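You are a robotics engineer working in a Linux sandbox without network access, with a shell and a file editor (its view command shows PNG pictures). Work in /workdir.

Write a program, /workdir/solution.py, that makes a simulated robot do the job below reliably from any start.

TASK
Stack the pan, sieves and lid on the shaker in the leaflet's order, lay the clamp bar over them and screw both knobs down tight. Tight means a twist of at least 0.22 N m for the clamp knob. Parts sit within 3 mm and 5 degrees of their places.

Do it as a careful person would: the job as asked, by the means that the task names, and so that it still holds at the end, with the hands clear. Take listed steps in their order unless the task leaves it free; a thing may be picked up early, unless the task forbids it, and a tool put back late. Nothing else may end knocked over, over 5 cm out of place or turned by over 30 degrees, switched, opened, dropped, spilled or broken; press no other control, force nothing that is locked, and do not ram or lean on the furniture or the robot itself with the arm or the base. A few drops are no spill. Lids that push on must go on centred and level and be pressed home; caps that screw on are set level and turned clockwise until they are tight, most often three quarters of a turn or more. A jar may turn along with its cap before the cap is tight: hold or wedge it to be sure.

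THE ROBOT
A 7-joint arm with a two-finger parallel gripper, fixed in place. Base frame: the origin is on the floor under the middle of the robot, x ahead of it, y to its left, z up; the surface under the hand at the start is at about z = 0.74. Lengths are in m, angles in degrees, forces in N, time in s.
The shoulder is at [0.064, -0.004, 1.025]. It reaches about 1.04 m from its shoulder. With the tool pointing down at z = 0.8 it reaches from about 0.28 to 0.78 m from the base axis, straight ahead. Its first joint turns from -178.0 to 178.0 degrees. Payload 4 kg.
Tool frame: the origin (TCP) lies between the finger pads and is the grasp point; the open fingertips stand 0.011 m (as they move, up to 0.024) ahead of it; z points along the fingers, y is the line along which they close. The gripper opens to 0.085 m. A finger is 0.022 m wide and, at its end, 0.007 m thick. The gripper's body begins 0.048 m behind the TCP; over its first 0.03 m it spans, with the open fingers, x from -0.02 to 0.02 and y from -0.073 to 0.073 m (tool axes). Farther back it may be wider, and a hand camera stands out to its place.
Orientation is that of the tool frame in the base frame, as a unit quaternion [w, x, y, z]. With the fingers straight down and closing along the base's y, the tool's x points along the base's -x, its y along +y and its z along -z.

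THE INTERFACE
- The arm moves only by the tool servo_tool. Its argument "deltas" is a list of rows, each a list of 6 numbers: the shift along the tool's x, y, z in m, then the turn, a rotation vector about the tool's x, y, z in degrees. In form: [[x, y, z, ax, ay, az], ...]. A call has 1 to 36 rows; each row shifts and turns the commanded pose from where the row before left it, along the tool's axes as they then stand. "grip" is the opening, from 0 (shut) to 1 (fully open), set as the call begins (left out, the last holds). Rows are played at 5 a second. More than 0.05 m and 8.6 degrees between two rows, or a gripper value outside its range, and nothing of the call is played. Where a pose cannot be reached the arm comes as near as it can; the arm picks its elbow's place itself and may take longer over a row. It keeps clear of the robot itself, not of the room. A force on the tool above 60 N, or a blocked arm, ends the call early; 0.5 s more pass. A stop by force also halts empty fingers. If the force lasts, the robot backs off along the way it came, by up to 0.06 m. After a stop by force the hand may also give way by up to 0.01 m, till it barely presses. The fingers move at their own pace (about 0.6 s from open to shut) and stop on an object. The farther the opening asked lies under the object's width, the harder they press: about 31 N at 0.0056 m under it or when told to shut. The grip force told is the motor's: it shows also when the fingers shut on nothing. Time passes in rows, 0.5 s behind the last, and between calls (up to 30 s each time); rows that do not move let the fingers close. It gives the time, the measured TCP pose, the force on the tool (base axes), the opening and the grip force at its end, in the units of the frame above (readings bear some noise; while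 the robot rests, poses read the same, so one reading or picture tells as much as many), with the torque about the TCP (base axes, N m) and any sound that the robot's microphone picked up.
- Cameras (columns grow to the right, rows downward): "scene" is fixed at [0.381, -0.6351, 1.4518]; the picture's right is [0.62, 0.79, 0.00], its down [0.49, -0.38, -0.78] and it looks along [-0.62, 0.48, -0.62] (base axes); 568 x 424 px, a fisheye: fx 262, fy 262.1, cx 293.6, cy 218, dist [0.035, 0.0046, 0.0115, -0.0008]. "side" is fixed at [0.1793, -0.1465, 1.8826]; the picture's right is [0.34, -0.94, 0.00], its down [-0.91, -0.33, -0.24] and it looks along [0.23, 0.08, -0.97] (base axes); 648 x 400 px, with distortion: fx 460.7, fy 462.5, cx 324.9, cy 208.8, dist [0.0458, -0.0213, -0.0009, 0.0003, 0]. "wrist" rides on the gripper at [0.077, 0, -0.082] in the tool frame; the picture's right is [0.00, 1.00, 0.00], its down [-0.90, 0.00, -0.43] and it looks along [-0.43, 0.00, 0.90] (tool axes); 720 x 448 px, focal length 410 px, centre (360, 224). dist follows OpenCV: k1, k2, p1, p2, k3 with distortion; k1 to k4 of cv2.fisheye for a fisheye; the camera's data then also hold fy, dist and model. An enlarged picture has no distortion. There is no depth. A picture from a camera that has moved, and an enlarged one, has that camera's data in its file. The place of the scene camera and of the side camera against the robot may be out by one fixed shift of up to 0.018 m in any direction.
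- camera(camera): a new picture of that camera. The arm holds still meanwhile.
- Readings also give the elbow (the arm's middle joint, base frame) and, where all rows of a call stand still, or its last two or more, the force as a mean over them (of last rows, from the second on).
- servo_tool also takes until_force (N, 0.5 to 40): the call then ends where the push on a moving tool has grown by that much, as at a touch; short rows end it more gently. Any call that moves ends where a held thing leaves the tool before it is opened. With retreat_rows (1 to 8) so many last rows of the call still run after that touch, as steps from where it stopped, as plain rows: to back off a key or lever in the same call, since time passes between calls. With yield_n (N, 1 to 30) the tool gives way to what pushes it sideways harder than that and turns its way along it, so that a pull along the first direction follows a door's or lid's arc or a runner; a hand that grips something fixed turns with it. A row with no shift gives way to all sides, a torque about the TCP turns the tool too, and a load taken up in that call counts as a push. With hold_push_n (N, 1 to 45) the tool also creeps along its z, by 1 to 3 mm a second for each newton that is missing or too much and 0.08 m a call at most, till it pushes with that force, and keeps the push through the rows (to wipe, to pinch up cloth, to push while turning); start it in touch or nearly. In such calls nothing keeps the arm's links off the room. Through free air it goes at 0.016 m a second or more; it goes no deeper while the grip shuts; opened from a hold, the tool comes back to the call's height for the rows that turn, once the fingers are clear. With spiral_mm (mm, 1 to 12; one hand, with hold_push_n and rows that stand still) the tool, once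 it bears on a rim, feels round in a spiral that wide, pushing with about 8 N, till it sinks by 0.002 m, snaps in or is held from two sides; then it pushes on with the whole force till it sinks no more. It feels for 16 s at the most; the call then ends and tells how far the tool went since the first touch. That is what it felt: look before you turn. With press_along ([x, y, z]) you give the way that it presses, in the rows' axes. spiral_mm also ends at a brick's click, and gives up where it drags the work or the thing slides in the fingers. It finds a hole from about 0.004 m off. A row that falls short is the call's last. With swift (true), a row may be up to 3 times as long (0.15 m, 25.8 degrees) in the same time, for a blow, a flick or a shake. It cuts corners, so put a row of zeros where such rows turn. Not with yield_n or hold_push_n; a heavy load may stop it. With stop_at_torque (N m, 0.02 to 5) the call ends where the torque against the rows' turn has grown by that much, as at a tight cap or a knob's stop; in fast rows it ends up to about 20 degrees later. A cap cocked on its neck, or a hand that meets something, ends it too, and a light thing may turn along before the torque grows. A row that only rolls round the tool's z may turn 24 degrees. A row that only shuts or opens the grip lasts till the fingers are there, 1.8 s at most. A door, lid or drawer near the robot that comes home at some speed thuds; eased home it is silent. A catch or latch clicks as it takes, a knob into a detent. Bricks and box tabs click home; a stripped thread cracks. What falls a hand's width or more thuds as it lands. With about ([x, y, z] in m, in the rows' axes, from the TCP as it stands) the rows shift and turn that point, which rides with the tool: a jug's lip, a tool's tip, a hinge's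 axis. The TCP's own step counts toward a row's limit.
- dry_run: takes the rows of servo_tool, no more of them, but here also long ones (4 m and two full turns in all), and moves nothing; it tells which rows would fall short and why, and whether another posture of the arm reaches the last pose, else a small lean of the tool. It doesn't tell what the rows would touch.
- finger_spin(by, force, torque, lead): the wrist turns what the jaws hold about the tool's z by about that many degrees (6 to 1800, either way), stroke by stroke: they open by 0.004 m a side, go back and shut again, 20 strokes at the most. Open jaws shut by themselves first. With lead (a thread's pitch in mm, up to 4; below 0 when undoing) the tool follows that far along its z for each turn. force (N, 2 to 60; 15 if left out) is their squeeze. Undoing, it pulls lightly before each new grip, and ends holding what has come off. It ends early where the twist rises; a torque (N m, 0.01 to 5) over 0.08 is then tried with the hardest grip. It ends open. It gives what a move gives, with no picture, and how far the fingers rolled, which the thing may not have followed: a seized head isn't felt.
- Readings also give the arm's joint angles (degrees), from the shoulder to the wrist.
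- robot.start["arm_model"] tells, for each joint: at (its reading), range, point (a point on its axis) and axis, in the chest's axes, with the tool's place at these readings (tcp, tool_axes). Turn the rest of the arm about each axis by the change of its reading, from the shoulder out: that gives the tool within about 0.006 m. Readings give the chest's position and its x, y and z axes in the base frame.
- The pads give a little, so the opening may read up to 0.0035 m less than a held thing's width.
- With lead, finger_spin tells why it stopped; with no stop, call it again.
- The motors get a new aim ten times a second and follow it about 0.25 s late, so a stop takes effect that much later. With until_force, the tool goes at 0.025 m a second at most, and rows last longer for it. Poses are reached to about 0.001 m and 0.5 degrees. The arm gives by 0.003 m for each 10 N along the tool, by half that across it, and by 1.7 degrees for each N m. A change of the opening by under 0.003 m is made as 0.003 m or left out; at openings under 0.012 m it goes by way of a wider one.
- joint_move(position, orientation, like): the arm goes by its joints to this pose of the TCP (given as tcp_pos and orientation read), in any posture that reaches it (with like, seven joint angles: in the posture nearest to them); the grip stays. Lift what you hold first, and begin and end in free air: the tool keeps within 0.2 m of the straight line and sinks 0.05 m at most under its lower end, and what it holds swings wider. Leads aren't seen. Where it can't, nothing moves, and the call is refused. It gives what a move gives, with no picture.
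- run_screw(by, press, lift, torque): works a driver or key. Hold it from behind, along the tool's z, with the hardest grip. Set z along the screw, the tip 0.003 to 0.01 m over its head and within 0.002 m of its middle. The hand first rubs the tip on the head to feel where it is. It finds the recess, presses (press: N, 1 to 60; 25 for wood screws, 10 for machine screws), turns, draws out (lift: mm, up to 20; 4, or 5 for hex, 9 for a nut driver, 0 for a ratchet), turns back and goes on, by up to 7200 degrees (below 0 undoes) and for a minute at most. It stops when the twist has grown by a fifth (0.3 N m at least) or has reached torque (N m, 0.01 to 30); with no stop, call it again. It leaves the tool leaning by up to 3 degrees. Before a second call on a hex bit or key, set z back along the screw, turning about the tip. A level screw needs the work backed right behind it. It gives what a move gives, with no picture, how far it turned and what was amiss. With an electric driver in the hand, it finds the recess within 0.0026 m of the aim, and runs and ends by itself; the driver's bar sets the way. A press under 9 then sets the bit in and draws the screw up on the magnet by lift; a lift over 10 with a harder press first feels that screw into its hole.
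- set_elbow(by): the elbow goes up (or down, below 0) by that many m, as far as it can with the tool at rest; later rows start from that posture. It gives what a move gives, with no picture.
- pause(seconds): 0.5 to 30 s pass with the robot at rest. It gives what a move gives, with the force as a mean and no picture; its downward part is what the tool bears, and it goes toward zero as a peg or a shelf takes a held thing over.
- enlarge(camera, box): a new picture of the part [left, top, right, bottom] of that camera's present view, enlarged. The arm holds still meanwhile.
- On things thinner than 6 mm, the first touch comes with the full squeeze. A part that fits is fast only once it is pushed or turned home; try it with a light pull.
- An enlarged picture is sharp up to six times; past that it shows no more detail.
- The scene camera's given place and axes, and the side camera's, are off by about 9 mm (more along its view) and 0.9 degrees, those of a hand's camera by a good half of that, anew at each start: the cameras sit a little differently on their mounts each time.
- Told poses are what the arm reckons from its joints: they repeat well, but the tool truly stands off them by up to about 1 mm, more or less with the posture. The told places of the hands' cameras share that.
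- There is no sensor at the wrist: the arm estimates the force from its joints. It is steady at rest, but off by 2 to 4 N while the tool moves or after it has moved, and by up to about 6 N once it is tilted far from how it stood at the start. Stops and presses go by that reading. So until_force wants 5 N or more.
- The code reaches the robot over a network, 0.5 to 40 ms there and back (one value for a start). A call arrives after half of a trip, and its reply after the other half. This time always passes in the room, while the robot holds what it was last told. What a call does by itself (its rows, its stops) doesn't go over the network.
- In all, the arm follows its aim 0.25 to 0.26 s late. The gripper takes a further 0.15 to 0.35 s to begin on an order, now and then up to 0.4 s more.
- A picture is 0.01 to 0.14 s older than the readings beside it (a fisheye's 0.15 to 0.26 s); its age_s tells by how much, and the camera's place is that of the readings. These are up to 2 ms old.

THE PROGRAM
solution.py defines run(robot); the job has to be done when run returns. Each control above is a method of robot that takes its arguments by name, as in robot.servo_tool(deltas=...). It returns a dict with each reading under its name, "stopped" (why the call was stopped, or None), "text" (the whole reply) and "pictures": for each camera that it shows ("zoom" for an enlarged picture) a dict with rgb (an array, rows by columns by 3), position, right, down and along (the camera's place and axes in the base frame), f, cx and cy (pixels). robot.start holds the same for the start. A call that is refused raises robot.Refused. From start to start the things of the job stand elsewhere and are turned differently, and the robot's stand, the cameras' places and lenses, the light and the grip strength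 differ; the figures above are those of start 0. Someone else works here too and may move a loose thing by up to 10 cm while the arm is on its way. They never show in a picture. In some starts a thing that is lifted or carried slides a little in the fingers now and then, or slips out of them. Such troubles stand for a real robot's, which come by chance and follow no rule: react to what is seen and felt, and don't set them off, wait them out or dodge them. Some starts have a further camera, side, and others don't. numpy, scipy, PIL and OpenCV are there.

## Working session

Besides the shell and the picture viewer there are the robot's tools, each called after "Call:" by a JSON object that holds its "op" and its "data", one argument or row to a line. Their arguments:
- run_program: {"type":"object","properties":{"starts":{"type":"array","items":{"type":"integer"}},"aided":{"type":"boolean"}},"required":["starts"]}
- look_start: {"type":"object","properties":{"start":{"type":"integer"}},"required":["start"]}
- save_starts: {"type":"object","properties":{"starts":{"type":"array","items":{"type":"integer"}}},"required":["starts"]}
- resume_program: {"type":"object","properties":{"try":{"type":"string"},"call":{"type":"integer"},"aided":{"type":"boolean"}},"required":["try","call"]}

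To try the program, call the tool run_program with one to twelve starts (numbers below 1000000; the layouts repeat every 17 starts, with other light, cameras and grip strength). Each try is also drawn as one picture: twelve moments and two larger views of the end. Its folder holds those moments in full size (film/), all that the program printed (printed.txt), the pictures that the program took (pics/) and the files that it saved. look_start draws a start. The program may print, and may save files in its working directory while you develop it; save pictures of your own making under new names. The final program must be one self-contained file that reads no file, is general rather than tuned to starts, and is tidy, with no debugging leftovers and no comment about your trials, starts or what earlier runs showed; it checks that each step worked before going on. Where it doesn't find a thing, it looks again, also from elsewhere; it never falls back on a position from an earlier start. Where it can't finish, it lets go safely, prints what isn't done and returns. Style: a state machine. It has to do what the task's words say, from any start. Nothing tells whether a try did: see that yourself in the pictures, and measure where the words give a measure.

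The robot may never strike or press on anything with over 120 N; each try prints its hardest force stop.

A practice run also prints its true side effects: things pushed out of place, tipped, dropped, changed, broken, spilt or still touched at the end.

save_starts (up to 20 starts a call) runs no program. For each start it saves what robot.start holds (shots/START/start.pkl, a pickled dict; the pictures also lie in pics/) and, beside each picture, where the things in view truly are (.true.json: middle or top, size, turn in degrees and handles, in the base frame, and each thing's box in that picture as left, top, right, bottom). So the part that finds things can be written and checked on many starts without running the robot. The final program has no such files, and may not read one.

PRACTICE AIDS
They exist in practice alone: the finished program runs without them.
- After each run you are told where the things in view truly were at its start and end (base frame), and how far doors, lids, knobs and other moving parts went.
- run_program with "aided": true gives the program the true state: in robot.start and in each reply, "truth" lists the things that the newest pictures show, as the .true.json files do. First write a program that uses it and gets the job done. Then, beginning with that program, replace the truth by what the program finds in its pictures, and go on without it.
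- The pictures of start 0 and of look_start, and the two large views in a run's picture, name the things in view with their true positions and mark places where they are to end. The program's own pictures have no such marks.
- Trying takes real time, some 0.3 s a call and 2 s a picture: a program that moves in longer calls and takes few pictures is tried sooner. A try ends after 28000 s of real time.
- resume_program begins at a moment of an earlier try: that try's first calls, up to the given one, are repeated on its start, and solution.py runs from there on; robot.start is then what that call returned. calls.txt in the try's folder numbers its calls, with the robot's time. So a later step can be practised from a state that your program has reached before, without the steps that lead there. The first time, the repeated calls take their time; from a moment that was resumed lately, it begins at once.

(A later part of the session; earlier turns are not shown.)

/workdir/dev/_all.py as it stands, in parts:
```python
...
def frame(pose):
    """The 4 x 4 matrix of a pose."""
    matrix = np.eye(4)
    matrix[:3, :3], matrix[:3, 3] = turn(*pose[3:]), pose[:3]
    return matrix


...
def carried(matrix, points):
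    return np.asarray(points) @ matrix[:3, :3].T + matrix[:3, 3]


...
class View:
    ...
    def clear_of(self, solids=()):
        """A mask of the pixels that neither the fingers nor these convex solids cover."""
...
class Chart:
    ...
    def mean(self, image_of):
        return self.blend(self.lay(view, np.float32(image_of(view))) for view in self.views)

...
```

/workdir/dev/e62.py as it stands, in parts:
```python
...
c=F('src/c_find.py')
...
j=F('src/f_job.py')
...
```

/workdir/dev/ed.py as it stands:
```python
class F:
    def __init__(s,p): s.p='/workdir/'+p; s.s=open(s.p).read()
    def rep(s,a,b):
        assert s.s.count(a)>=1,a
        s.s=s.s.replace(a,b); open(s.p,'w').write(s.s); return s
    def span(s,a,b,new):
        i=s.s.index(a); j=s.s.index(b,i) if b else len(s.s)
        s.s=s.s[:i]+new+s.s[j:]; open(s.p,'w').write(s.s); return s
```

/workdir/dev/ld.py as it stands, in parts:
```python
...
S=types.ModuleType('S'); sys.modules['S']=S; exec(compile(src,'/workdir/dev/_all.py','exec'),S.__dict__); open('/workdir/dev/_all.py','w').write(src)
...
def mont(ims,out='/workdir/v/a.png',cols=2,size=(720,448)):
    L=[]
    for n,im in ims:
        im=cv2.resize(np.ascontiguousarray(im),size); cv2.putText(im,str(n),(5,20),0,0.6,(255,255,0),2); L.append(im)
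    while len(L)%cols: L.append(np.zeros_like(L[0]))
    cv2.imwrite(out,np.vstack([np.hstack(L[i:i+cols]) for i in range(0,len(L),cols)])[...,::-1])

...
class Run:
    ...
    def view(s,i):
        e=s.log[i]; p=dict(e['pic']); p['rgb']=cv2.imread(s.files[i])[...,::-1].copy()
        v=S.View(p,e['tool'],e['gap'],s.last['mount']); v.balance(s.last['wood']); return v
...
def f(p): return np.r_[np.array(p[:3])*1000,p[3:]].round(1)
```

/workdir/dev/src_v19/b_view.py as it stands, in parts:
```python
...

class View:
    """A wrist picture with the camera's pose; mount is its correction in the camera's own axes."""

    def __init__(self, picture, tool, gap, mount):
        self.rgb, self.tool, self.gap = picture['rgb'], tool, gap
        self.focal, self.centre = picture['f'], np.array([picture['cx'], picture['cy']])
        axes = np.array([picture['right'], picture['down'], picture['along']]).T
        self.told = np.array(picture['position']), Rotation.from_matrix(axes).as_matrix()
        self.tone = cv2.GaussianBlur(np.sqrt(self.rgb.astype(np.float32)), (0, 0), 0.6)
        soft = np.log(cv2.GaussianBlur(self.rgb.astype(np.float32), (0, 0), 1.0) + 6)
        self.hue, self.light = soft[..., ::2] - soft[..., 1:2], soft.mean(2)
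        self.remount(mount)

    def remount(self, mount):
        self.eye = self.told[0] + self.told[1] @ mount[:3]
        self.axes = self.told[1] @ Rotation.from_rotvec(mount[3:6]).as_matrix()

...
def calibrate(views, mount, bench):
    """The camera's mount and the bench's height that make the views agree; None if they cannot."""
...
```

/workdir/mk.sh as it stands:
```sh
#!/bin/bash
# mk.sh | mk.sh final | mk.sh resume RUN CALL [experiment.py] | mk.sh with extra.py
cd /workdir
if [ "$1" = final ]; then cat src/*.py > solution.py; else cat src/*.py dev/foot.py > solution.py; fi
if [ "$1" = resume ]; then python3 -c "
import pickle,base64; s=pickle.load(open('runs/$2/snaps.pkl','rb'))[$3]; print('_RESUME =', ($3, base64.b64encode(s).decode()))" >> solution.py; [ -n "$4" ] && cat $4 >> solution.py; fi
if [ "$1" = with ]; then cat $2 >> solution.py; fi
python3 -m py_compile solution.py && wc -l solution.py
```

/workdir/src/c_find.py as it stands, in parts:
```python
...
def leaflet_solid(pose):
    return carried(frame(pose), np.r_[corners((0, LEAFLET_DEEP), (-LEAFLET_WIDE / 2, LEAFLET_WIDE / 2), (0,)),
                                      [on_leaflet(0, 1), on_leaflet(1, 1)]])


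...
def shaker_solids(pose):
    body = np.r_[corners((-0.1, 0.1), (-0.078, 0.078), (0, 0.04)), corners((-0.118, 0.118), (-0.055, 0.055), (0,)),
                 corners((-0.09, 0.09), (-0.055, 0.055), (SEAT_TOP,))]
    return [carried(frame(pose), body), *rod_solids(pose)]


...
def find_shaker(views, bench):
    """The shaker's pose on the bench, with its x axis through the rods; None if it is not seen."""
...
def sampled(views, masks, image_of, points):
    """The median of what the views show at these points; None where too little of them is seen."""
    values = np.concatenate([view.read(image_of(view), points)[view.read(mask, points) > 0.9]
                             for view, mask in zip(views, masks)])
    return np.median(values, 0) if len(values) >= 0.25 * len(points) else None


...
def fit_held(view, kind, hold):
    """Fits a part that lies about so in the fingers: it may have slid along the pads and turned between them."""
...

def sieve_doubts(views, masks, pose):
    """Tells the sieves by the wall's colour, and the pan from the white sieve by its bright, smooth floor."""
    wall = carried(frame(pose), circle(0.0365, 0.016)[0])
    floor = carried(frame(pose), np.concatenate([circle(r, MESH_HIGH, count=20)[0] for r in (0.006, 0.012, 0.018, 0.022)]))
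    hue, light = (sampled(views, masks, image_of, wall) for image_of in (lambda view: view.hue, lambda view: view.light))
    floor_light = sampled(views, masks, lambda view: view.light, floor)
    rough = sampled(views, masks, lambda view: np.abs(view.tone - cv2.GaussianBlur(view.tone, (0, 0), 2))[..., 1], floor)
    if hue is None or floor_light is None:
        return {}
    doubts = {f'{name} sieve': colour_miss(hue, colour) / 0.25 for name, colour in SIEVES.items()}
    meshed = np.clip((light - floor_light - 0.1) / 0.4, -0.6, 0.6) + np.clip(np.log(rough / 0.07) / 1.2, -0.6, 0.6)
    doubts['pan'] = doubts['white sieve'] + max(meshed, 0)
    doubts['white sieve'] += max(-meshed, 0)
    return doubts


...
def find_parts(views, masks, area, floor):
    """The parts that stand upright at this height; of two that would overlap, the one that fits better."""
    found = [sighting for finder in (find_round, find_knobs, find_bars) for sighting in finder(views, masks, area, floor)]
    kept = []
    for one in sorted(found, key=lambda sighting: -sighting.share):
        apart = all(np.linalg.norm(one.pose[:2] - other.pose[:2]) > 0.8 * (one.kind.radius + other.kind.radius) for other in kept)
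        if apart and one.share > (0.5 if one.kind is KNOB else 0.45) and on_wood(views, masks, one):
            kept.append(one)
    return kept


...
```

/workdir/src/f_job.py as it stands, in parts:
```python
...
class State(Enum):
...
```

```bash
cd /workdir; grep -n -E "found|fallen|!!|^[A-Z]|pic|mount" runs/026_start131/out.txt | cut -c1-520 | sed -n 10,62p
```

```text
20:   #19 pic 8
22:   #21 pic 9
24:  mount [-5.4 -0.7 -2.1] [-0.1 -0.2  0.7] 0.7400664888173053 [ 390.8 -150.   740.1   89.8   -0.     0. ] [656.  108.  740.1   0.    0.    0. ]
25:READ 
27:   #23 pic 10
28:  found knob[ 534.9 -180.2   16.3]s0.71d0.00 bar[ 567.1 -503.7   10. ]s0.69d0.00 knob[ 263.9 -234.4   36.1]s0.67d0.00 white sieve[336.4  48.4   0. ]s0.61d0.09 lid[ 392.3 -427.5    0. ]s0.60d0.00 red sieve[ 663.1 -206.7    0. ]s0.55d0.02 blue sieve[ 483.6 -305.     0. ]s0.51d0.05 orange sieve[293.4 166.2   0. ]s0.51d0.30 yellow sieve[ 261.2 -376.2    0. ]s0.50d0.02 purple sieve[231.1 -82.3   0. ]s0.49d0.21 green sieve[535.3 236.1   0. ]s0.49d0.10
30:CHOOSE 
32:SEARCH pan
35:   #27 pic 11
37:   #29 pic 12
39:   #31 pic 13
41:   #33 pic 14
43:   #35 pic 15
45:   #37 pic 16
46:  found knob[ 535.  -180.1   16.9]s0.73d0.00 bar[ 567.2 -503.9    9.9]s0.70d0.00 knob[ 264.  -234.4   37.2]s0.68d0.00 lid[ 392.6 -427.9    0. ]s0.62d0.00 white sieve[335.8  48.6   0. ]s0.60d0.09 yellow sieve[ 261.9 -376.4    0. ]s0.55d0.13 blue sieve[ 485.5 -304.6    0. ]s0.54d0.14 orange sieve[296.9 166.6   0. ]s0.53d0.32 purple sieve[231.4 -81.7   0. ]s0.51d0.08 red sieve[ 663.2 -206.4    0. ]s0.50d0.03 green sieve[535.  236.1   0. ]s0.49d0.14
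89:  fallen (array([556.6, 107.3, 757.8]), 178) 0.54 truth [([0.556, 0.107, 0.752], 0)]
91:  !! the pan is not found
92:RECOVER pan
93:CHOOSE pan
94:SEARCH pan
97:   #40 pic 17
99:   #42 pic 18
101:   #44 pic 19
103:   #46 pic 20
105:   #48 pic 21
107:   #50 pic 22
108:  found bar[ 567.  -503.6    9.8]s0.73d0.00 knob[ 534.8 -180.    16.6]s0.73d0.00 knob[ 263.8 -234.4   36.4]s0.68d0.00 lid[ 392.2 -427.8    0. ]s0.62d0.00 white sieve[335.5  48.8   0. ]s0.58d0.09 blue sieve[ 483.6 -304.2    0. ]s0.56d0.07 red sieve[ 662.9 -206.4    0. ]s0.56d0.03 yellow sieve[ 261.5 -375.7    0. ]s0.56d0.17 orange sieve[296.9 166.8   0. ]s0.55d0.37 purple sieve[231.2 -81.8   0. ]s0.51d0.15 green sieve[535.2 235.9   0. ]s0.50d0.16 pan[557.9 105.4   0. ]s0.46d0.08
150:  fallen (array([556.8, 107. , 758.4]), 180) 0.57 truth [([0.556, 0.107, 0.752], 0)]
152:   #52 pic 23
154:   #54 pic 24
156:   #56 pic 25
157:  found white sieve[337.   48.1   0. ]s0.61d0.19 green sieve[535.9 235.3   0. ]s0.56d0.15 pan[557.8 105.5   0. ]s0.49d0.12
191:  fallen (array([558.1, 105.2, 750.8]), 2) 0.53 truth [([0.556, 0.107, 0.752], 0)]
193:LOCATE pan
196:   #59 pic 26
197:  found pan[555.5 105.8   0. ]s0.65d0.12 green sieve[533.3 235.6   0. ]s0.60d0.16
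198:PICK pan
204:CARRY pan
205:   #65 pic 27
211:   #70 pic 28
215:SEAT pan
219:VERIFY pan
221:   #76 pic 29
224:CHOOSE pan
225:LOCATE purple sieve
229:   #80 pic 30
230:  found purple sieve[228.2 -82.5   0. ]s0.63d0.13
231:PICK purple sieve
237:CARRY purple sieve
238:   #86 pic 31
243:   #90 pic 32
247:SEAT purple sieve
251:VERIFY purple sieve
```

```bash
cd /workdir/dev; cat > t59.py <<'E'
from ld import *
R=Run('026_start131'); ims=[]
for i in (1,24,26,27):
    v=R.view(i); e=R.log[i]
    ims.append((i,v.rgb))
mont(ims)
E
python3 t59.py; cd ..; for d in runs/016_* runs/025_* runs/026_*; do echo $d $(grep -m1 found $d/out.txt | grep -o '\]s0\.[0-9]*' | cut -c3- | tr '\n' ' ') '| held' $(grep held $d/out.txt | awk '{print $NF}' | sort | sed -n '1p;3p;12p' | tr '\n' ' ') '| seated' $(grep seated $d/out.txt | awk '{print $NF}' | sort | sed -n '1p;3p;7p' | tr '\n' ' '); done
```

```text
runs/016_start102 0.85 0.84 0.83 0.82 0.81 0.78 0.76 0.75 0.73 0.71 0.70 0.61 | held 0.74 0.76 0.82 | seated 0.77 0.79 0.84
runs/016_start107 0.84 0.83 0.83 0.83 0.82 0.81 0.76 0.75 0.73 0.71 0.69 0.66 | held 0.76 0.76 0.82 | seated 0.78 0.81 0.86
runs/016_start110 0.77 0.76 0.74 0.74 0.71 0.69 0.65 0.64 0.60 0.60 0.60 0.55 | held 0.31 0.34 0.74 | seated 0.73 0.77 0.78
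runs/016_start111 0.80 0.77 0.73 0.72 0.71 0.71 0.67 0.67 0.64 0.60 0.59 0.56 | held 0.62 0.73 0.76 | seated 0.73 0.75 0.77
runs/016_start112 0.69 0.66 0.63 0.60 0.56 0.55 0.54 0.52 0.50 0.50 0.47 | held 0.67 0.68 0.71 | seated 0.6 0.64 0.7
runs/016_start113 0.78 0.76 0.75 0.75 0.73 0.69 0.67 0.65 0.64 0.63 0.61 0.57 | held 0.69 0.73 0.77 | seated 0.76 0.78 0.8
runs/016_start114 0.84 0.80 0.79 0.75 0.73 0.69 0.67 0.66 0.65 0.65 0.65 0.56 | held 0.71 0.74 0.8 | seated 0.76 0.79 0.8
runs/016_start115 0.84 0.82 0.81 0.80 0.77 0.74 0.72 0.70 0.68 0.67 0.67 0.58 | held 0.71 0.74 0.81 | seated 0.79 0.79 0.83
runs/016_start116 0.80 0.76 0.73 0.70 0.67 0.66 0.64 0.63 0.59 0.58 0.54 0.54 | held 0.68 0.69 0.72 | seated 0.69 0.7 0.72
runs/016_start117 0.85 0.82 0.77 0.74 0.73 0.73 0.72 0.72 0.69 0.67 0.65 0.61 | held 0.76 0.78 0.83 | seated 0.8 0.82 0.87
runs/016_start118 0.82 0.81 0.81 0.79 0.77 0.76 0.72 0.72 0.70 0.70 0.68 0.63 | held 0.75 0.76 0.81 | seated 0.76 0.79 0.82
runs/016_start119 0.78 0.78 0.74 0.73 0.73 0.72 0.72 0.69 0.66 0.66 0.66 0.59 | held 0.7 0.77 0.81 | seated 0.79 0.79 0.82
runs/025_start120 0.82 0.80 0.80 0.77 0.76 0.73 0.69 0.69 0.68 0.67 0.66 0.61 | held 0.72 0.76 0.8 | seated 0.79 0.79 0.81
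runs/025_start121 0.80 0.79 0.78 0.78 0.75 0.67 0.66 0.65 0.62 0.62 0.62 0.54 | held 0.69 0.75 0.81 | seated 0.76 0.76 0.8
runs/025_start122 0.86 0.81 0.81 0.78 0.77 0.75 0.74 0.68 0.67 0.66 0.65 0.58 | held 0.75 0.8 0.83 | seated 0.77 0.82 0.84
runs/025_start123 0.74 0.73 0.70 0.69 0.67 0.67 0.65 0.60 0.60 0.57 0.57 0.50 | held 0.66 0.7 0.74 | seated 0.7 0.71 0.75
runs/025_start124 0.80 0.71 0.70 0.70 0.69 0.67 0.67 0.64 0.60 0.59 0.57 0.56 | held 0.71 0.73 0.78 | seated 0.72 0.76 0.77
runs/025_start125 0.80 0.80 0.77 0.77 0.75 0.74 0.73 0.71 0.69 0.68 0.68 0.60 | held 0.74 0.76 0.8 | seated 0.75 0.78 0.8
runs/025_start126 0.72 0.71 0.71 0.69 0.63 0.62 0.57 0.55 0.55 0.54 0.54 0.48 | held 0.4 0.42 0.72 | seated 0.45 0.47 0.48
runs/025_start127 0.79 0.79 0.77 0.75 0.74 0.74 0.70 0.68 0.64 0.64 0.63 0.60 | held 0.82 0.83 | seated 0.79
runs/026_start127 0.80 0.78 0.77 0.76 0.75 0.75 0.69 0.68 0.66 0.65 0.63 0.59 | held 0.76 0.78 0.82 | seated 0.78 0.79 0.82
runs/026_start128 0.76 0.75 0.72 0.70 0.70 0.67 0.66 0.61 0.59 0.56 0.56 0.53 | held 0.63 0.71 0.76 | seated 0.72 0.73 0.76
runs/026_start129 0.78 0.74 0.74 0.72 0.71 0.66 0.64 0.63 0.63 0.63 0.62 0.53 | held 0.68 0.7 0.76 | seated 0.73 0.75 0.76
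runs/026_start130 0.80 0.79 0.79 0.75 0.73 0.71 0.70 0.65 0.65 0.64 0.61 0.57 0.55 | held 0.72 0.76 0.8 | seated 0.55 0.56 0.68
runs/026_start131 0.71 0.69 0.67 0.61 0.60 0.55 0.51 0.51 0.50 0.49 0.49 | held 0.6 0.66 0.72 | seated 0.25 0.26 0.29
runs/026_start132 0.84 0.82 0.81 0.79 0.78 0.75 0.70 0.68 0.67 0.65 0.63 0.55 | held 0.7 0.75 0.81 | seated 0.78 0.79 0.82
runs/026_start133 0.84 0.79 0.79 0.79 0.75 0.70 0.69 0.69 0.66 0.65 0.61 0.60 | held 0.68 0.73 0.78 | seated 0.75 0.78 0.8
runs/026_start134 0.82 0.79 0.77 0.74 0.73 0.73 0.68 0.68 0.66 0.62 0.62 0.61 | held 0.73 0.77 0.81 | seated 0.79 0.82 0.83
```

View /workdir/v/a.png

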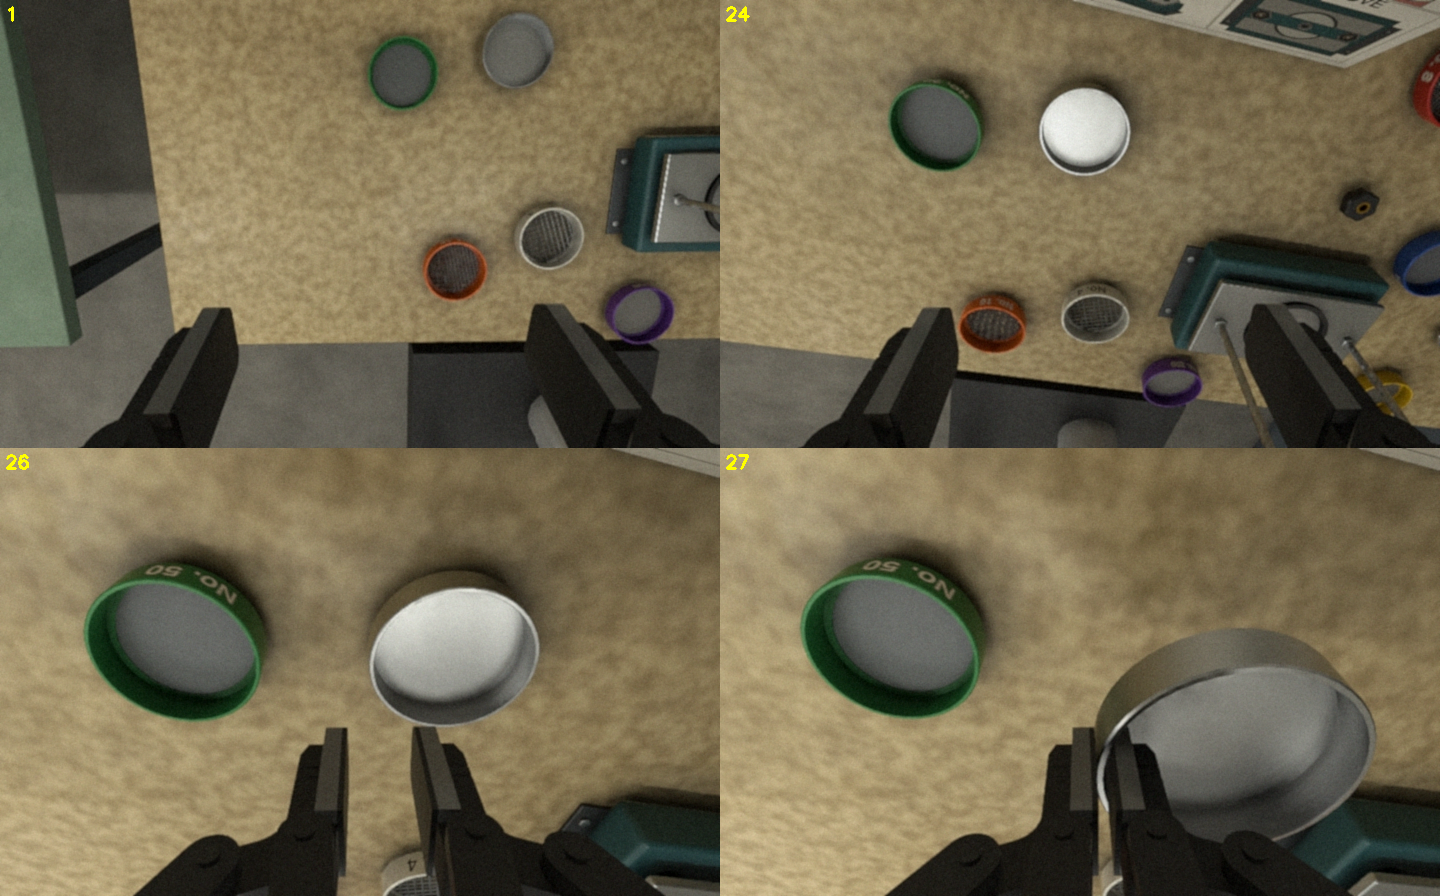

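```bash
cd /workdir/dev; cat > t60.py <<'E'
from ld import *
def blur_of(rgb):
    g=np.sqrt(rgb.astype(np.float32)).mean(2)
    def grad(s):
        b=cv2.GaussianBlur(g,(0,0),s); return np.hypot(cv2.Sobel(b,-1,1,0),cv2.Sobel(b,-1,0,1))
    fine,coarse=grad(0.5),grad(2.0)
    m=coarse>np.percentile(coarse,99)
    return np.median(cv2.dilate(fine,np.ones((3,3)))[m]/cv2.dilate(coarse,np.ones((3,3)))[m])
def noise_of(rgb):
    g=np.sqrt(rgb.astype(np.float32)); d=(g[...,0]-g[...,1]); d=d-cv2.GaussianBlur(d,(0,0),1.5); return np.median(np.abs(d))
if __name__=='__main__':
  for d in sorted(glob.glob('/workdir/runs/016_*')+glob.glob('/workdir/runs/02[56]_*')):
    fs=sorted(glob.glob(d+'/pics/*_wrist.png'),key=lambda f:int(f.split('/')[-1].split('_')[0]))
    ims=[cv2.imread(x)[...,::-1] for x in fs[1:12:2]+fs[20:24:2]]
    print(d[-12:],np.array([blur_of(i) for i in ims]).round(2),round(float(noise_of(ims[2])),3),int(ims[2].mean()))
E
python3 t60.py
```

```text
016_start102 [2.91 2.99 2.89 2.81 2.9  3.   2.85 2.89] 0.023 102
016_start107 [3.19 3.21 3.09 3.19 2.98 3.24 3.04 3.14] 0.029 91
016_start110 [2.44 2.39 2.31 2.36 2.36 2.42 2.34 2.33] 0.024 94
016_start111 [2.49 2.5  2.34 2.37 2.4  2.49 2.35 2.33] 0.025 98
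016_start112 [1.9  1.85 1.81 1.86 1.82 1.87 1.71 1.85] 0.048 91
016_start113 [2.61 2.57 2.37 2.49 2.46 2.62 2.48 2.54] 0.032 92
016_start114 [2.63 2.67 2.44 2.49 2.52 2.64 2.48 2.53] 0.042 81
016_start115 [2.77 2.71 2.68 2.53 2.56 2.8  2.7  2.67] 0.027 69
016_start116 [2.2  2.22 2.13 2.14 2.14 2.25 2.14 2.12] 0.024 95
016_start117 [2.94 2.97 2.77 2.87 2.87 3.03 2.93 2.79] 0.03 113
016_start118 [2.8  2.79 2.72 2.64 2.7  2.83 2.74 2.75] 0.023 129
016_start119 [2.64 2.79 2.66 2.61 2.67 2.8  2.61 2.68] 0.036 112
025_start120 [2.71 2.73 2.62 2.68 2.6  2.77 2.63 2.66] 0.032 101
025_start121 [2.46 2.46 2.34 2.44 2.49 2.55 2.44 2.39] 0.047 82
025_start122 [2.98 3.02 2.83 2.94 2.86 3.09 2.8  2.87] 0.024 87
025_start123 [2.25 2.21 2.04 2.21 2.19 2.27 2.12 2.17] 0.052 88
025_start124 [2.41 2.45 2.39 2.42 2.37 2.47 2.43 2.4 ] 0.028 114
025_start125 [2.81 2.74 2.56 2.67 2.63 2.76 2.71 2.65] 0.048 106
025_start126 [2.13 2.15 2.   2.1  2.11 2.16 1.98 2.07] 0.028 93
025_start127 [2.61 2.58 2.43 2.53 2.5  2.62 2.52 2.57] 0.051 84
026_start127 [2.61 2.58 2.43 2.51 2.5  2.62 2.54 2.5 ] 0.051 84
026_start128 [2.26 2.31 2.13 2.23 2.22 2.34 2.14 2.19] 0.033 92
026_start129 [2.35 2.42 2.3  2.36 2.37 2.47 2.25 2.33] 0.049 102
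026_start130 [2.75 2.69 2.53 2.6  2.61 2.73 2.69 2.67] 0.024 101
026_start131 [1.99 1.99 1.88 1.94 1.96 1.99 1.98 1.92] 0.055 83
026_start132 [2.52 2.51 2.52 2.43 2.52 2.63 2.51 2.5 ] 0.04 101
026_start133 [2.66 2.7  2.54 2.49 2.51 2.68 2.57 2.56] 0.05 79
026_start134 [2.84 2.82 2.73 2.77 2.65 2.87 2.73 2.64] 0.04 114
```

```bash
cd /workdir/dev; cat > t61.py <<'E'
from ld import *
from t60 import blur_of
def retone(v,a,s=1.5):
    x=np.sqrt(v.rgb.astype(np.float32)); b=cv2.GaussianBlur(x,(0,0),0.6); v.tone=b+a*(b-cv2.GaussianBlur(x,(0,0),s))
K={'pan':S.PAN,'lid':S.LID,'bar':S.BAR,'knob':S.KNOB}; H={'pan':.025,'lid':.028,'bar':.012,'knob':.0215}
for n in sys.argv[1:]:
    R=Run(n); V=[R.view(i) for i in range(10)]; e=R.last
    T={tuple(t['centre']):t for x in R.log[:10] for t in x['truth'] or [] if t['centre'][2]<0.76}
    C=[(i,R.view(i),x) for i,x in enumerate(R.log) if x['state']=='CARRY'][::2]
    for a in (0,1,2,3):
        for v in V: retone(v,a)
        F=S.find_parts(V,[v.clear_of(S.shaker_solids(e['shaker'])+[S.leaflet_solid(e['leaflet'])]) for v in V],S.WORK_AREA,e['bench'])
        err=[min(np.linalg.norm(q.pose[:2]-np.array(c[:2])) for c in T)*1000 for q in F]
        he=[];hs=[]
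        for i,v,x in C:
            retone(v,a); k=K.get(x['part'],S.SIEVE); p,s=S.fit_held(v,k,x['hold']); c=S.carried(S.frame(p),H.get(x['part'],.025)/2*S.UP)
            U=[np.array(t['centre']) for t in x['truth'] or [] if x['part'] in t['name']]
            if U: he.append(min((c-t for t in U),key=np.linalg.norm)*1000); hs.append(s)
        he=np.array(he)
        print(n,a,len(F),np.array([q.share for q in F]).round(2)[[0,3,6,-3,-2,-1]],'err',np.mean(err).round(1),np.max(err).round(1),'doubt',round(max(min(q.doubts.values(),default=9) for q in F),2),'| held',np.min(hs).round(2),np.mean(hs).round(2),np.sqrt((he**2).mean(0)).round(2),flush=True)
E
sed -i 's/one.share > (0.5 if one.kind is KNOB else 0.45)/one.share > (0.5 if one.kind is KNOB else 0.40)/' ../src/c_find.py
export OMP_NUM_THREADS=1; (python3 t61.py 016_start112 025_start126 016_start111 > o1.txt & python3 t61.py 026_start131 025_start123 > o2.txt; wait); cat o1.txt o2.txt
```

```text
016_start112 0 12 [0.69 0.6  0.54 0.5  0.47 0.43] err 1.4 3.7 doubt 0.19 | held 0.68 0.74 [0.57 0.7  0.74]
016_start112 1 12 [0.7  0.62 0.56 0.53 0.52 0.51] err 1.4 3.9 doubt 0.25 | held 0.7 0.76 [0.54 0.64 0.66]
016_start112 2 12 [0.7  0.64 0.57 0.55 0.55 0.54] err 1.3 3.6 doubt 0.25 | held 0.72 0.77 [0.58 0.66 0.75]
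016_start112 3 12 [0.7  0.65 0.58 0.56 0.56 0.56] err 1.0 2.0 doubt 0.19 | held 0.73 0.78 [0.55 0.7  0.86]
025_start126 0 12 [0.72 0.69 0.57 0.54 0.54 0.48] err 1.1 1.6 doubt 0.18 | held 0.65 0.77 [0.92 0.55 0.75]
025_start126 1 12 [0.74 0.7  0.66 0.57 0.56 0.55] err 1.2 1.6 doubt 0.16 | held 0.69 0.79 [0.93 0.57 0.76]
025_start126 2 12 [0.75 0.7  0.68 0.6  0.58 0.58] err 1.2 1.7 doubt 0.16 | held 0.72 0.81 [0.86 0.56 0.65]
025_start126 3 13 [0.75 0.7  0.68 0.6  0.59 0.51] err 28.5 355.7 doubt 0.17 | held 0.77 0.83 [0.85 0.54 0.71]
016_start111 0 12 [0.8  0.72 0.67 0.6  0.59 0.56] err 0.9 1.8 doubt 0.22 | held 0.62 0.8 [0.41 0.48 0.62]
016_start111 1 12 [0.81 0.75 0.69 0.65 0.64 0.64] err 1.0 1.8 doubt 0.21 | held 0.69 0.83 [0.41 0.46 0.68]
016_start111 2 12 [0.81 0.76 0.71 0.68 0.68 0.67] err 1.0 1.9 doubt 0.21 | held 0.76 0.85 [0.39 0.46 0.71]
016_start111 3 12 [0.81 0.77 0.73 0.71 0.69 0.69] err 0.9 1.8 doubt 0.19 | held 0.78 0.86 [0.39 0.45 0.66]
026_start131 0 12 [0.71 0.61 0.51 0.49 0.49 0.44] err 1.5 3.3 doubt 0.3 | held 0.6 0.76 [0.79 0.74 0.7 ]
026_start131 1 12 [0.73 0.66 0.57 0.51 0.5  0.49] err 1.2 2.2 doubt 0.35 | held 0.62 0.77 [0.81 0.75 0.79]
026_start131 2 12 [0.75 0.67 0.62 0.57 0.51 0.51] err 1.3 2.4 doubt 0.34 | held 0.64 0.78 [0.8  0.75 0.91]
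026_start131 3 12 [0.76 0.69 0.64 0.58 0.54 0.53] err 1.3 2.6 doubt 0.39 | held 0.7 0.8 [0.81 0.75 0.79]
025_start123 0 12 [0.74 0.69 0.65 0.57 0.57 0.5 ] err 1.4 2.0 doubt 0.16 | held 0.66 0.77 [0.91 0.88 0.67]
025_start123 1 13 [0.75 0.73 0.69 0.59 0.59 0.56] err 22.4 274.0 doubt 0.18 | held 0.73 0.81 [0.86 0.87 0.65]
025_start123 2 13 [0.76 0.74 0.7  0.63 0.62 0.6 ] err 22.5 274.7 doubt 0.18 | held 0.79 0.83 [0.83 0.9  0.65]
025_start123 3 13 [0.76 0.74 0.71 0.65 0.63 0.62] err 22.5 274.6 doubt 0.18 | held 0.78 0.84 [0.85 0.86 0.85]
```

```bash
cd /workdir/dev; cat > e63.py <<'E'
from ed import F
b=F('src/b_view.py')
b.rep('''class View:
''','''def even_tone(rgb):
    """A picture's tone, sharpened by as much as its strongest edges are blurred."""
    tone = np.sqrt(rgb.astype(np.float32))
    greys = [cv2.GaussianBlur(tone.mean(2), (0, 0), blur) for blur in (0.5, 2.0)]
    fine, coarse = (cv2.dilate(np.hypot(cv2.Sobel(grey, -1, 1, 0), cv2.Sobel(grey, -1, 0, 1)), None) for grey in greys)
    strong = coarse >= np.percentile(coarse, 99)
    gain = np.clip(2.5 * (2.6 - np.median(fine[strong] / coarse[strong])), 0, 2)
    return cv2.addWeighted(cv2.GaussianBlur(tone, (0, 0), 0.6), 1 + gain, cv2.GaussianBlur(tone, (0, 0), 1.5), -gain, 0)


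class View:
''').rep("self.tone = cv2.GaussianBlur(np.sqrt(self.rgb.astype(np.float32)), (0, 0), 0.6)","self.tone = even_tone(self.rgb)")
F('src/c_find.py').rep("KNOB else 0.40)","KNOB else 0.43)")
E
python3 e63.py; cat > t62.py <<'E'
from ld import *
import multiprocessing as mp
def one(n):
    R=Run(n); V=[R.view(i) for i in range(10)]; e=R.last
    T={tuple(t['centre']):t for x in R.log[:10] for t in x['truth'] or [] if t['centre'][2]<0.76}
    for v in V: v.remount(np.zeros(6))
    m,z=S.calibrate(V[:7],np.zeros(6),0.74); sh=S.find_shaker(V[:7],z); m,z=S.calibrate(V,m,z)
    F=S.find_parts(V,[v.clear_of(S.shaker_solids(e['shaker'])+[S.leaflet_solid(e['leaflet'])]) for v in V],S.WORK_AREA,z)
    out=[n[-3:],len(F),((m-e['mount'])[:3]*1000).round(1),sh is not None,'min',round(min(q.share for q in F),2)]
    for q in F:
        c=min(T,key=lambda c:np.linalg.norm(q.pose[:2]-np.array(c[:2]))); d=np.linalg.norm(q.pose[:2]-np.array(c[:2])); name=T[c]['name']; best=min(q.doubts,key=q.doubts.get,default='?')
        if d>0.004 or best not in name: out+=['BAD',name,best,f(q.pose)[:2],round(d,3),round(q.share,2),round(q.doubts.get(best,9),2)]
        elif best in('pan','white sieve'): out+=[best,round(q.doubts['pan']-q.doubts['white sieve'],2)]
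    return out
for r in mp.Pool().imap(one,[d.split('/')[-1] for d in sorted(glob.glob('/workdir/runs/016_*')+glob.glob('/workdir/runs/02[56]_*'))]): print(*r,flush=True)
E
export OMP_NUM_THREADS=1; time python3 t62.py
```

```text
102 12 [-0.  0. -0.] True min 0.61 white sieve 1.2 pan -1.2
107 12 [-0. -0. -0.] True min 0.66 white sieve 1.2 pan -1.2
110 12 [ 0.  0. -0.] True min 0.62 white sieve 1.2 pan -1.2
111 12 [-0.  0. -0.] True min 0.62 white sieve 1.2 pan -1.2
112 12 [ 0.  0. -0.] True min 0.54 white sieve 1.2 pan -0.48
113 12 [-0. -0. -0.] True min 0.6 white sieve 1.2 pan -1.03
114 12 [-0. -0. -0.] True min 0.6 white sieve 1.2 pan -0.82
115 12 [ 0.  0. -0.] True min 0.58 white sieve 1.2 pan -1.2
116 12 [-0. -0. -0.] True min 0.6 white sieve 1.2 pan -1.2
117 12 [-0.  0. -0.] True min 0.61 white sieve 1.2 pan -1.16
118 12 [ 0.  0. -0.] True min 0.63 white sieve 0.94 pan -1.2
119 12 [-0.  0. -0.] True min 0.61 white sieve 1.2 pan -1.12
120 12 [-0. -0. -0.] True min 0.61 white sieve 1.2 pan -1.2
121 12 [ 0. -0. -0.] True min 0.61 white sieve 1.2 pan -0.67
122 12 [ 0. -0. -0.] True min 0.58 white sieve 1.2 pan -1.2
123 13 [-0.  0. -0.] True min 0.56 white sieve 1.2 pan -0.32 BAD clamp bar knob [959.9  26.1] 0.274 0.56 0.0
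124 12 [ 0. -0. -0.] True min 0.61 white sieve 1.2 pan -1.02
125 12 [-0.  0.  0.] True min 0.61 white sieve 1.2 pan -0.82
126 12 [ 0. -0. -0.] True min 0.57 white sieve 1.2 pan -0.91
127 12 [-0.  0. -0.] True min 0.62 white sieve 1.2 pan -0.73
127 12 [-0.  0. -0.] True min 0.62 white sieve 1.2 pan -0.69
128 12 [-0.  0. -0.] True min 0.61 white sieve 1.2 pan -0.99
129 12 [ 0.  0. -0.] True min 0.61 white sieve 1.2 pan -0.93
130 13 [ 0. -0.  0.] True min 0.56 white sieve 1.2 pan -1.2 BAD green sieve knob [947.9 526.4] 0.462 0.56 0.0
131 12 [ 0. -0. -0.] True min 0.51 white sieve 1.2 pan -0.18
132 12 [-0. -0. -0.] True min 0.61 white sieve 1.08 pan -1.03
133 12 [-0. -0. -0.] True min 0.6 white sieve 1.2 pan -0.97
134 12 [ 0. -0.  0.] True min 0.61 white sieve 1.2 pan -1.08
real	3m43.448s
user	7m7.287s
sys	0m11.394s
```

```bash
cd /workdir/dev; cat > e64.py <<'E'
from ed import F
c=F('src/c_find.py')
c.rep('''def sieve_doubts(''','''def roughness(view):
    tone = np.sqrt(view.rgb[..., 1].astype(np.float32))
    return np.abs(cv2.GaussianBlur(tone, (0, 0), 0.6) - cv2.GaussianBlur(tone, (0, 0), 2.1))


def sieve_doubts(''')
c.rep('''    floor_light = sampled(views, masks, lambda view: view.light, floor)
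    rough = sampled(views, masks, lambda view: np.abs(view.tone - cv2.GaussianBlur(view.tone, (0, 0), 2))[..., 1], floor)
''','''    floor_light, rough = (sampled(views, masks, image_of, floor) for image_of in (lambda view: view.light, roughness))
''')
E
python3 e64.py; sed -i "s#sorted(glob.glob('/workdir/runs/016_\*')+glob.glob('/workdir/runs/02\[56\]_\*'))#sys.argv[1:]#" t62.py; export OMP_NUM_THREADS=1; python3 t62.py 016_start112 025_start123 026_start131 025_start121 026_start127 016_start118; cat x_topple.py | head -40; grep -n -E "^[A-Z]|#" ../runs/026_start134/out.txt | tail -32 | cut -c1-130
```

```text
112 12 [ 0.  0. -0.] True min 0.54 white sieve 1.2 pan -1.2
123 13 [-0.  0. -0.] True min 0.56 white sieve 1.18 pan -0.84 BAD clamp bar knob [959.9  26.1] 0.274 0.56 0.0
131 12 [ 0. -0. -0.] True min 0.51 white sieve 1.19 pan -0.87
121 12 [ 0. -0. -0.] True min 0.61 white sieve 1.2 pan -0.94
127 12 [-0.  0. -0.] True min 0.62 white sieve 1.2 pan -0.86
118 12 [ 0.  0. -0.] True min 0.63 white sieve 0.94 pan -1.2
_TOPPLE = ['lid', 'knob', 'bar']
def _tilt(j, name):
    c = j.part.pose[:2]; T = [t for t in j.arm.robot.truth or [] if name in t['name']]
    t = min(T, key=lambda t: np.linalg.norm(t['centre'][:2] - c), default=None); return t and f"({t['tilt']}/{tilt_of(j.part.pose):.0f},{1000 * np.linalg.norm(t['centre'][:2] - c):.0f})"
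def _topple(j, name):
    """Grip an upright part across at a lean of +50 and set it down at -40, i.e. on its side; then let the job recover it."""
    part = j.part = next(p for p in j.parts if p.name == name); arm = j.arm; out = []
    for rounds in range(_ROUNDS):
        if arm.is_twisted(): j.withdraw()
        if rounds == 0:
            if j.step(State.LOCATE) is not State.PICK: return
        elif j.step(State.SEARCH) is not State.LOCATE: return print(name, 'lost')
        out.append(f'[{_tilt(j, name)}]')
        if tilt_of(part.pose) > (140 if name == 'lid' or j.shaker[1] > 0 else 60): break
        part.pose = pose_of(frame(part.pose) @ frame([0, 0, 2 * part.kind.waist, 0, 0, 180]))
        room = j.room(part); j.grip = next((g for g in grips_across(room, part.kind, part.pose, arm.pose) if j.route(backed(g.pose, APPROACH))), None)
        if j.grip is None: return print(name, 'no grip')
        arm.set_gap(j.grip.opening); j.travel(backed(j.grip.pose, APPROACH))
        if j.step(State.PICK) is not State.PUT_BACK: j.step(State.RECOVER); continue
        j.step(State.PUT_BACK); out.append(f'{j.grip.pose[4]:.0f}>{arm.pose[4]:.0f}'); part.missed = True
    part.setbacks = 0; state = State.SEARCH
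    while state not in (State.CARRY, State.END, State.GIVE_UP):
        if state is State.CHOOSE:
            if arm.is_twisted(): j.withdraw()
            state = State.SEARCH if part.pose is None or part.missed else State.LOCATE
        was = state; state = j.step(state)
        if was is State.PUT_BACK: out.append(f'put{arm.pose[4]:.0f}')
        if was is State.PICK: out.append(f'pick{j.grip.pose[4]:.0f}{"x" * j.grip.across}')
        if was in (State.SEARCH, State.LOCATE) and part.pose is not None: out.append(f'{was.name[0]}{_tilt(j, name)}')
    print(name, *out, state.name)
    if state is State.CARRY: j.step(State.PUT_BACK)
_ROUNDS = 2
def _HOOK(j, state):
    if state is State.CHOOSE and not _J.get('on'):
        _J['on'] = 1
        for name in _TOPPLE:
            try: _topple(j, name)
            except Setback as e: print(name, 'SETBACK', e); _say('SETBACK', e); j.withdraw()
        return State.FINISH
409:PICK knob
410:   #265 servo 5  t708 [ 362.8 -148.1  811.   -33.2   -0.1   -0. ] g44.5 [-2.6 -0.8  0.5] [-10  28  22 126 -21  30  14]  
411:   #266 servo 10 {'until_force': 10} t711 [ 362.4 -147.1  772.1  -33.2   -0.    -0.4] g44.5 [-0.9 -1.1  0.9] [-13  34  17 128 
412:   #267 servo 5 {'grip': 0.0} t713 [ 362.3 -147.   772.   -33.2   -0.    -0.4] g29.3 [-0.9 -1.1  0.8] [-13  34  17 128 -25  22
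413:   #268 servo 5  t714 [ 363.3 -148.2  786.3  -33.2   -0.     0.1] g29.3 [-0.8 -1.9 -0.7] [-11  32  20 127 -25  25  18]  
414:   #269 servo 7  t716 [ 362.2 -147.3  851.6  -33.2   -0.1   -0. ] g29.3 [-0.6 -2.1 -0.9] [ -5  22  27 124 -17  38  11]  
415:CARRY knob
416:   #270 pic 58
418:   #271 servo 10  t719 [ 361.6 -146.6 1040.3  -33.2   -0.3    0. ] g29.3 [-1.9 -1.6 -0.3] [  2   5  31 103  -3  73  -4]  
419:   #272 servo 14  t723 [ 488.6   75.9 1041.2   11.9    0.5    0.1] g29.3 [-1.2 -2.3 -1.9] [21 18 16 87 -5 76  7]  
420:   #273 servo 3  t724 [ 488.2   74.6 1029.6   11.9    0.7    0.5] g29.3 [-1.6 -1.4  1. ] [21 18 15 89 -5 74  8]  
421:   #274 pic 59
423:   #275 servo 6  t726 [ 489.2   75.6 1013.1   12.4    0.3   -0. ] g29.3 [-1.5 -1.3  1.5] [21 19 15 90 -5 71  8]  
424:   #276 servo 3  t727 [ 488.8   74.8 1011.1   11.9    0.9   -0.2] g29.3 [-1.4 -0.6  2.2] [21 18 15 91 -5 70  7]  
425:SEAT knob
426:   #277 servo 11 {'until_force': 6} t730 [ 489.3   75.6 1000.4   11.9    0.8   -0.1] g29.3 [-2.1 -1.8  3.2] [21 19 15 92 -5 68
427:   #278 servo 5 {'grip': 0.5411764705882353} t731 [ 489.2   75.3 1000.1   11.9    0.9    0.1] g46.4 [-2.2 -1.8  0.2] [21 19 15
429:SCREW knob
430:   #279 servo 3  t732 [ 489.3   75.4 1000.1   11.9    0.2   -0.1] g46.4 [-1.3 -1.5 -0.2] [21 20 15 92 -5 69  7]  
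431:   #280 finge 0 {'by': 720} t784 [ 489.3   75.3  998.  -167.9    0.9   -0.3] g44.5 [-2.4 -1.  -0.6] [  48   28   59   92  -24 
432:   #281 finge 0 {'by': 720} t844 [ 489.6   75.   994.8 -167.7    0.7   -1.2] g44.5 [-2.7  0.1  0. ] [  47   28   58   92  -25 
433:   #282 finge 0 {'by': 720} t906 [ 488.8   75.4  992.5 -167.7   -0.2   -1.5] g44.5 [-0.6 -1.2 -0.5] [  47   27   58   94  -25 
434:   #283 finge 0 {'by': 720} t927 [489.3  74.8 992.1 -13.7  -0.9   1.2] g44.5 [-1.  -0.9 -1.4] [ 23  21  20  92  -9  69 -15] 23
435:   #284 finge 0 {'by': 60} t939 [489.3  75.  992.3 -14.8  -0.8   0.5] g44.5 [-1.7 -0.6  0.4] [ 23  21  20  92  -8  69 -17] 1.0
436:VERIFY knob
437:   #285 servo 7  t941 [ 489.    75.2 1054.7  -14.8   -0.8    0.5] g44.5 [-1.5 -1.4 -2.6] [ 23  18  20  84  -7  80 -18]  
438:   #286 pic 60
441:CHOOSE knob
442:FINISH 
443:   #287 servo 3  t942 [ 489.    75.2 1054.5  -14.8   -0.8    0.5] g44.5 [-1.5 -1.4 -2.6] [ 23  18  20  84  -7  80 -18]  
444:   #288 servo 6  t944 [ 473.9   71.4 1149.7  -14.9   -0.2    0.1] g44.5 [-2.4 -0.9 -0.9] [ 23  15  20  71  -5  95 -20]  
445:   #289 joint 0  t946 [ 414.7   61.2 1149.8    9.9    0.3   -0. ] g44.5 [ 0.6 -1.9 -0.2] [11  6  2 81  0 93  0]  
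```

```bash
cd /workdir; cat > dev/x_again.py <<'E'
def _EXPERIMENT(j, state):
    for p in j.parts[-2:]: p.placed = p.tight = False
    return State.CHOOSE
E
./mk.sh resume 026_start134 286 dev/x_again.py
```

```text
1731 solution.py
```

Call:
{"op": "resume_program", "data": {
  "try": "026_start134",
  "call": 286,
  "aided": true
}}

```text
start 134: the program ran to its end; ended at 1020 s after 25 calls; force stops 0; side effects: none; picture: runs/027_start134/film.png
truly, at the start (base frame, m): catch pan middle [0.605, 0.136, 0.752], turned 54.0 degrees; purple sieve middle [0.341, 0.398, 0.752], turned 17.0 degrees; blue sieve middle [0.468, -0.235, 0.752], turned 43.0 degrees; green sieve middle [0.531, 0.313, 0.752], turned -114.0 degrees; yellow sieve middle [0.598, -0.234, 0.752], turned -86.0 degrees; orange sieve middle [0.342, 0.052, 0.752], turned 139.0 degrees; red sieve middle [0.778, -0.202, 0.752], turned -67.0 degrees; white sieve middle [0.391, 0.231, 0.752], turned 41.0 degrees; sieve lid middle [0.47, -0.42, 0.754], turned -12.0 degrees; clamp bar middle [0.738, -0.013, 0.746], turned -180.0 degrees; clamp knob middle [0.363, -0.148, 0.75], turned 87.0 degrees; clamp knob middle [0.65, 0.242, 0.75], turned -85.0 degrees
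truly, at the end (base frame, m): catch pan middle [0.49, -0.001, 0.808], turned -18.0 degrees; purple sieve middle [0.49, 0.0, 0.826], turned 48.0 degrees; blue sieve middle [0.49, 0.0, 0.844], turned 156.0 degrees; green sieve middle [0.491, 0.0, 0.862], turned 133.0 degrees; yellow sieve middle [0.49, 0.0, 0.88], turned 21.0 degrees; orange sieve middle [0.49, 0.001, 0.898], turned -171.0 degrees; red sieve middle [0.49, 0.0, 0.916], turned -74.0 degrees; white sieve middle [0.49, 0.0, 0.934], turned 39.0 degrees; sieve lid middle [0.49, 0.0, 0.953], turned 36.0 degrees; clamp bar middle [0.491, 0.0, 0.957], turned -90.0 degrees; clamp knob middle [0.49, 0.075, 0.973], turned 93.0 degrees; clamp knob middle [0.49, -0.075, 0.973], turned -178.0 degrees
```

```bash
cd /workdir; cut -c1-330 runs/027_start134/out.txt | grep -v "servo [0-9]*  t"; ls runs/027_start134; grep -n -i "spin" runs/027_start134/calls.txt | tail -5 | cut -c1-600
```

```text
CHOOSE knob
LOCATE knob
   #288 pic 0
  seated knob [ 0.9  0.5 -0.6 19.3  0.   0. ] 0.78
PICK knob
   #290 servo 11 {'until_force': 10} t948 [489.8 -73.6 993.7   7.5   0.1  -0.2] g44.5 [-1.7 -1.7  1.7] [ 4 20 19 92 -7 68 24]  
   #291 servo 5 {'grip': 0.0} t950 [490.  -74.1 993.7   7.5   0.1  -0.2] g29.3 [ 0.  -4.5  1.6] [ 4 20 19 92 -7 68 24]  
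SEAT knob
   #292 servo 5 {'grip': 0.5411764705882353} t951 [490.  -73.4 994.5   7.5   0.1  -0.2] g46.4 [-0.7 -1.   0.4] [ 4 20 19 92 -7 68 24]  
  seat err knob [ 1.1 -0.  -8.1 19.3  0.  -0.1]
SCREW knob
   #294 finge 0 {'by': 720} t964 [489.  -74.4 993.7   5.3   0.2   0.2] g44.5 [-1.5 -1.1 -0.9] [ 3 20 19 92 -7 68 22] 1.0 the twist at the wrist rose to the torque asked for
   #295 finge 0 {'by': 60} t976 [489.5 -74.4 993.8   2.6  -0.1   0.2] g44.5 [-2.6 -0.8 -0.2] [ 3 20 19 92 -7 69 20] 1.0 the twist at the wrist rose to the torque asked for
VERIFY knob
   #297 pic 1
  seated knob [ 0.8  0.2 -0.8 14.1  0.   0. ] 0.78
  verify err knob [ 0.8  0.2 -0.8 14.1  0.   0. ]
CHOOSE knob
LOCATE knob
   #299 pic 2
  seated knob [  0.6  -0.1  -0.3 -27.4   0.    0. ] 0.8
PICK knob
   #301 servo 10 {'until_force': 10} t985 [488.5  75.5 994.3 -15.4  -0.5  -0.1] g44.5 [-0.5 -1.5  1.4] [ 21  20  16  92  -6  69 -19]  
   #302 servo 5 {'grip': 0.0} t987 [488.6  75.8 994.3 -15.3  -0.5  -0.1] g29.3 [-1.6 -1.2  1.1] [ 21  20  16  92  -6  69 -19]  
SEAT knob
   #303 servo 5 {'grip': 0.5411764705882353} t988 [488.7  75.4 995.2 -15.3  -0.5  -0.1] g46.4 [-1.7 -1.2  0.1] [ 21  20  16  92  -6  69 -19]  
  seat err knob [  0.7   0.2  -7.8 -27.3  -0.   -0. ]
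SCREW knob
   #305 finge 0 {'by': 720} t1001 [489.6  75.1 994.3 -24.1   0.1   0.1] g44.5 [-2.5 -2.5 -1.2] [ 22  20  17  92  -6  68 -28] 1.0 the twist at the wrist rose to the torque asked for
   #306 finge 0 {'by': 60} t1012 [489.9  75.  994.4 -26.    0.1   0.1] g44.5 [-1.5 -1.4 -1.4] [ 22  20  17  92  -6  68 -29] 1.0 the twist at the wrist rose to the torque asked for
VERIFY knob
   #308 pic 3
  seated knob [  0.8  -0.2  -0.5 -38.    0.    0. ] 0.8
  verify err knob [  0.8  -0.2  -0.5 -38.    0.    0. ]
CHOOSE knob
FINISH 
   #311 joint 0  t1020 [ 414.2   61.  1150.1    9.8   -0.     0. ] g44.5 [-1.2 -0.9 -0.8] [11  6  2 81  0 93  0]  
calls.txt
film
film.png
log.pkl
out.txt
pics
printed.txt
snaps.pkl
solution.py
284:284 938.7 s finger_spin
294:294 964.2 s finger_spin
295:295 975.9 s finger_spin
305:305 1001.1 s finger_spin
306:306 1012.4 s finger_spin
```

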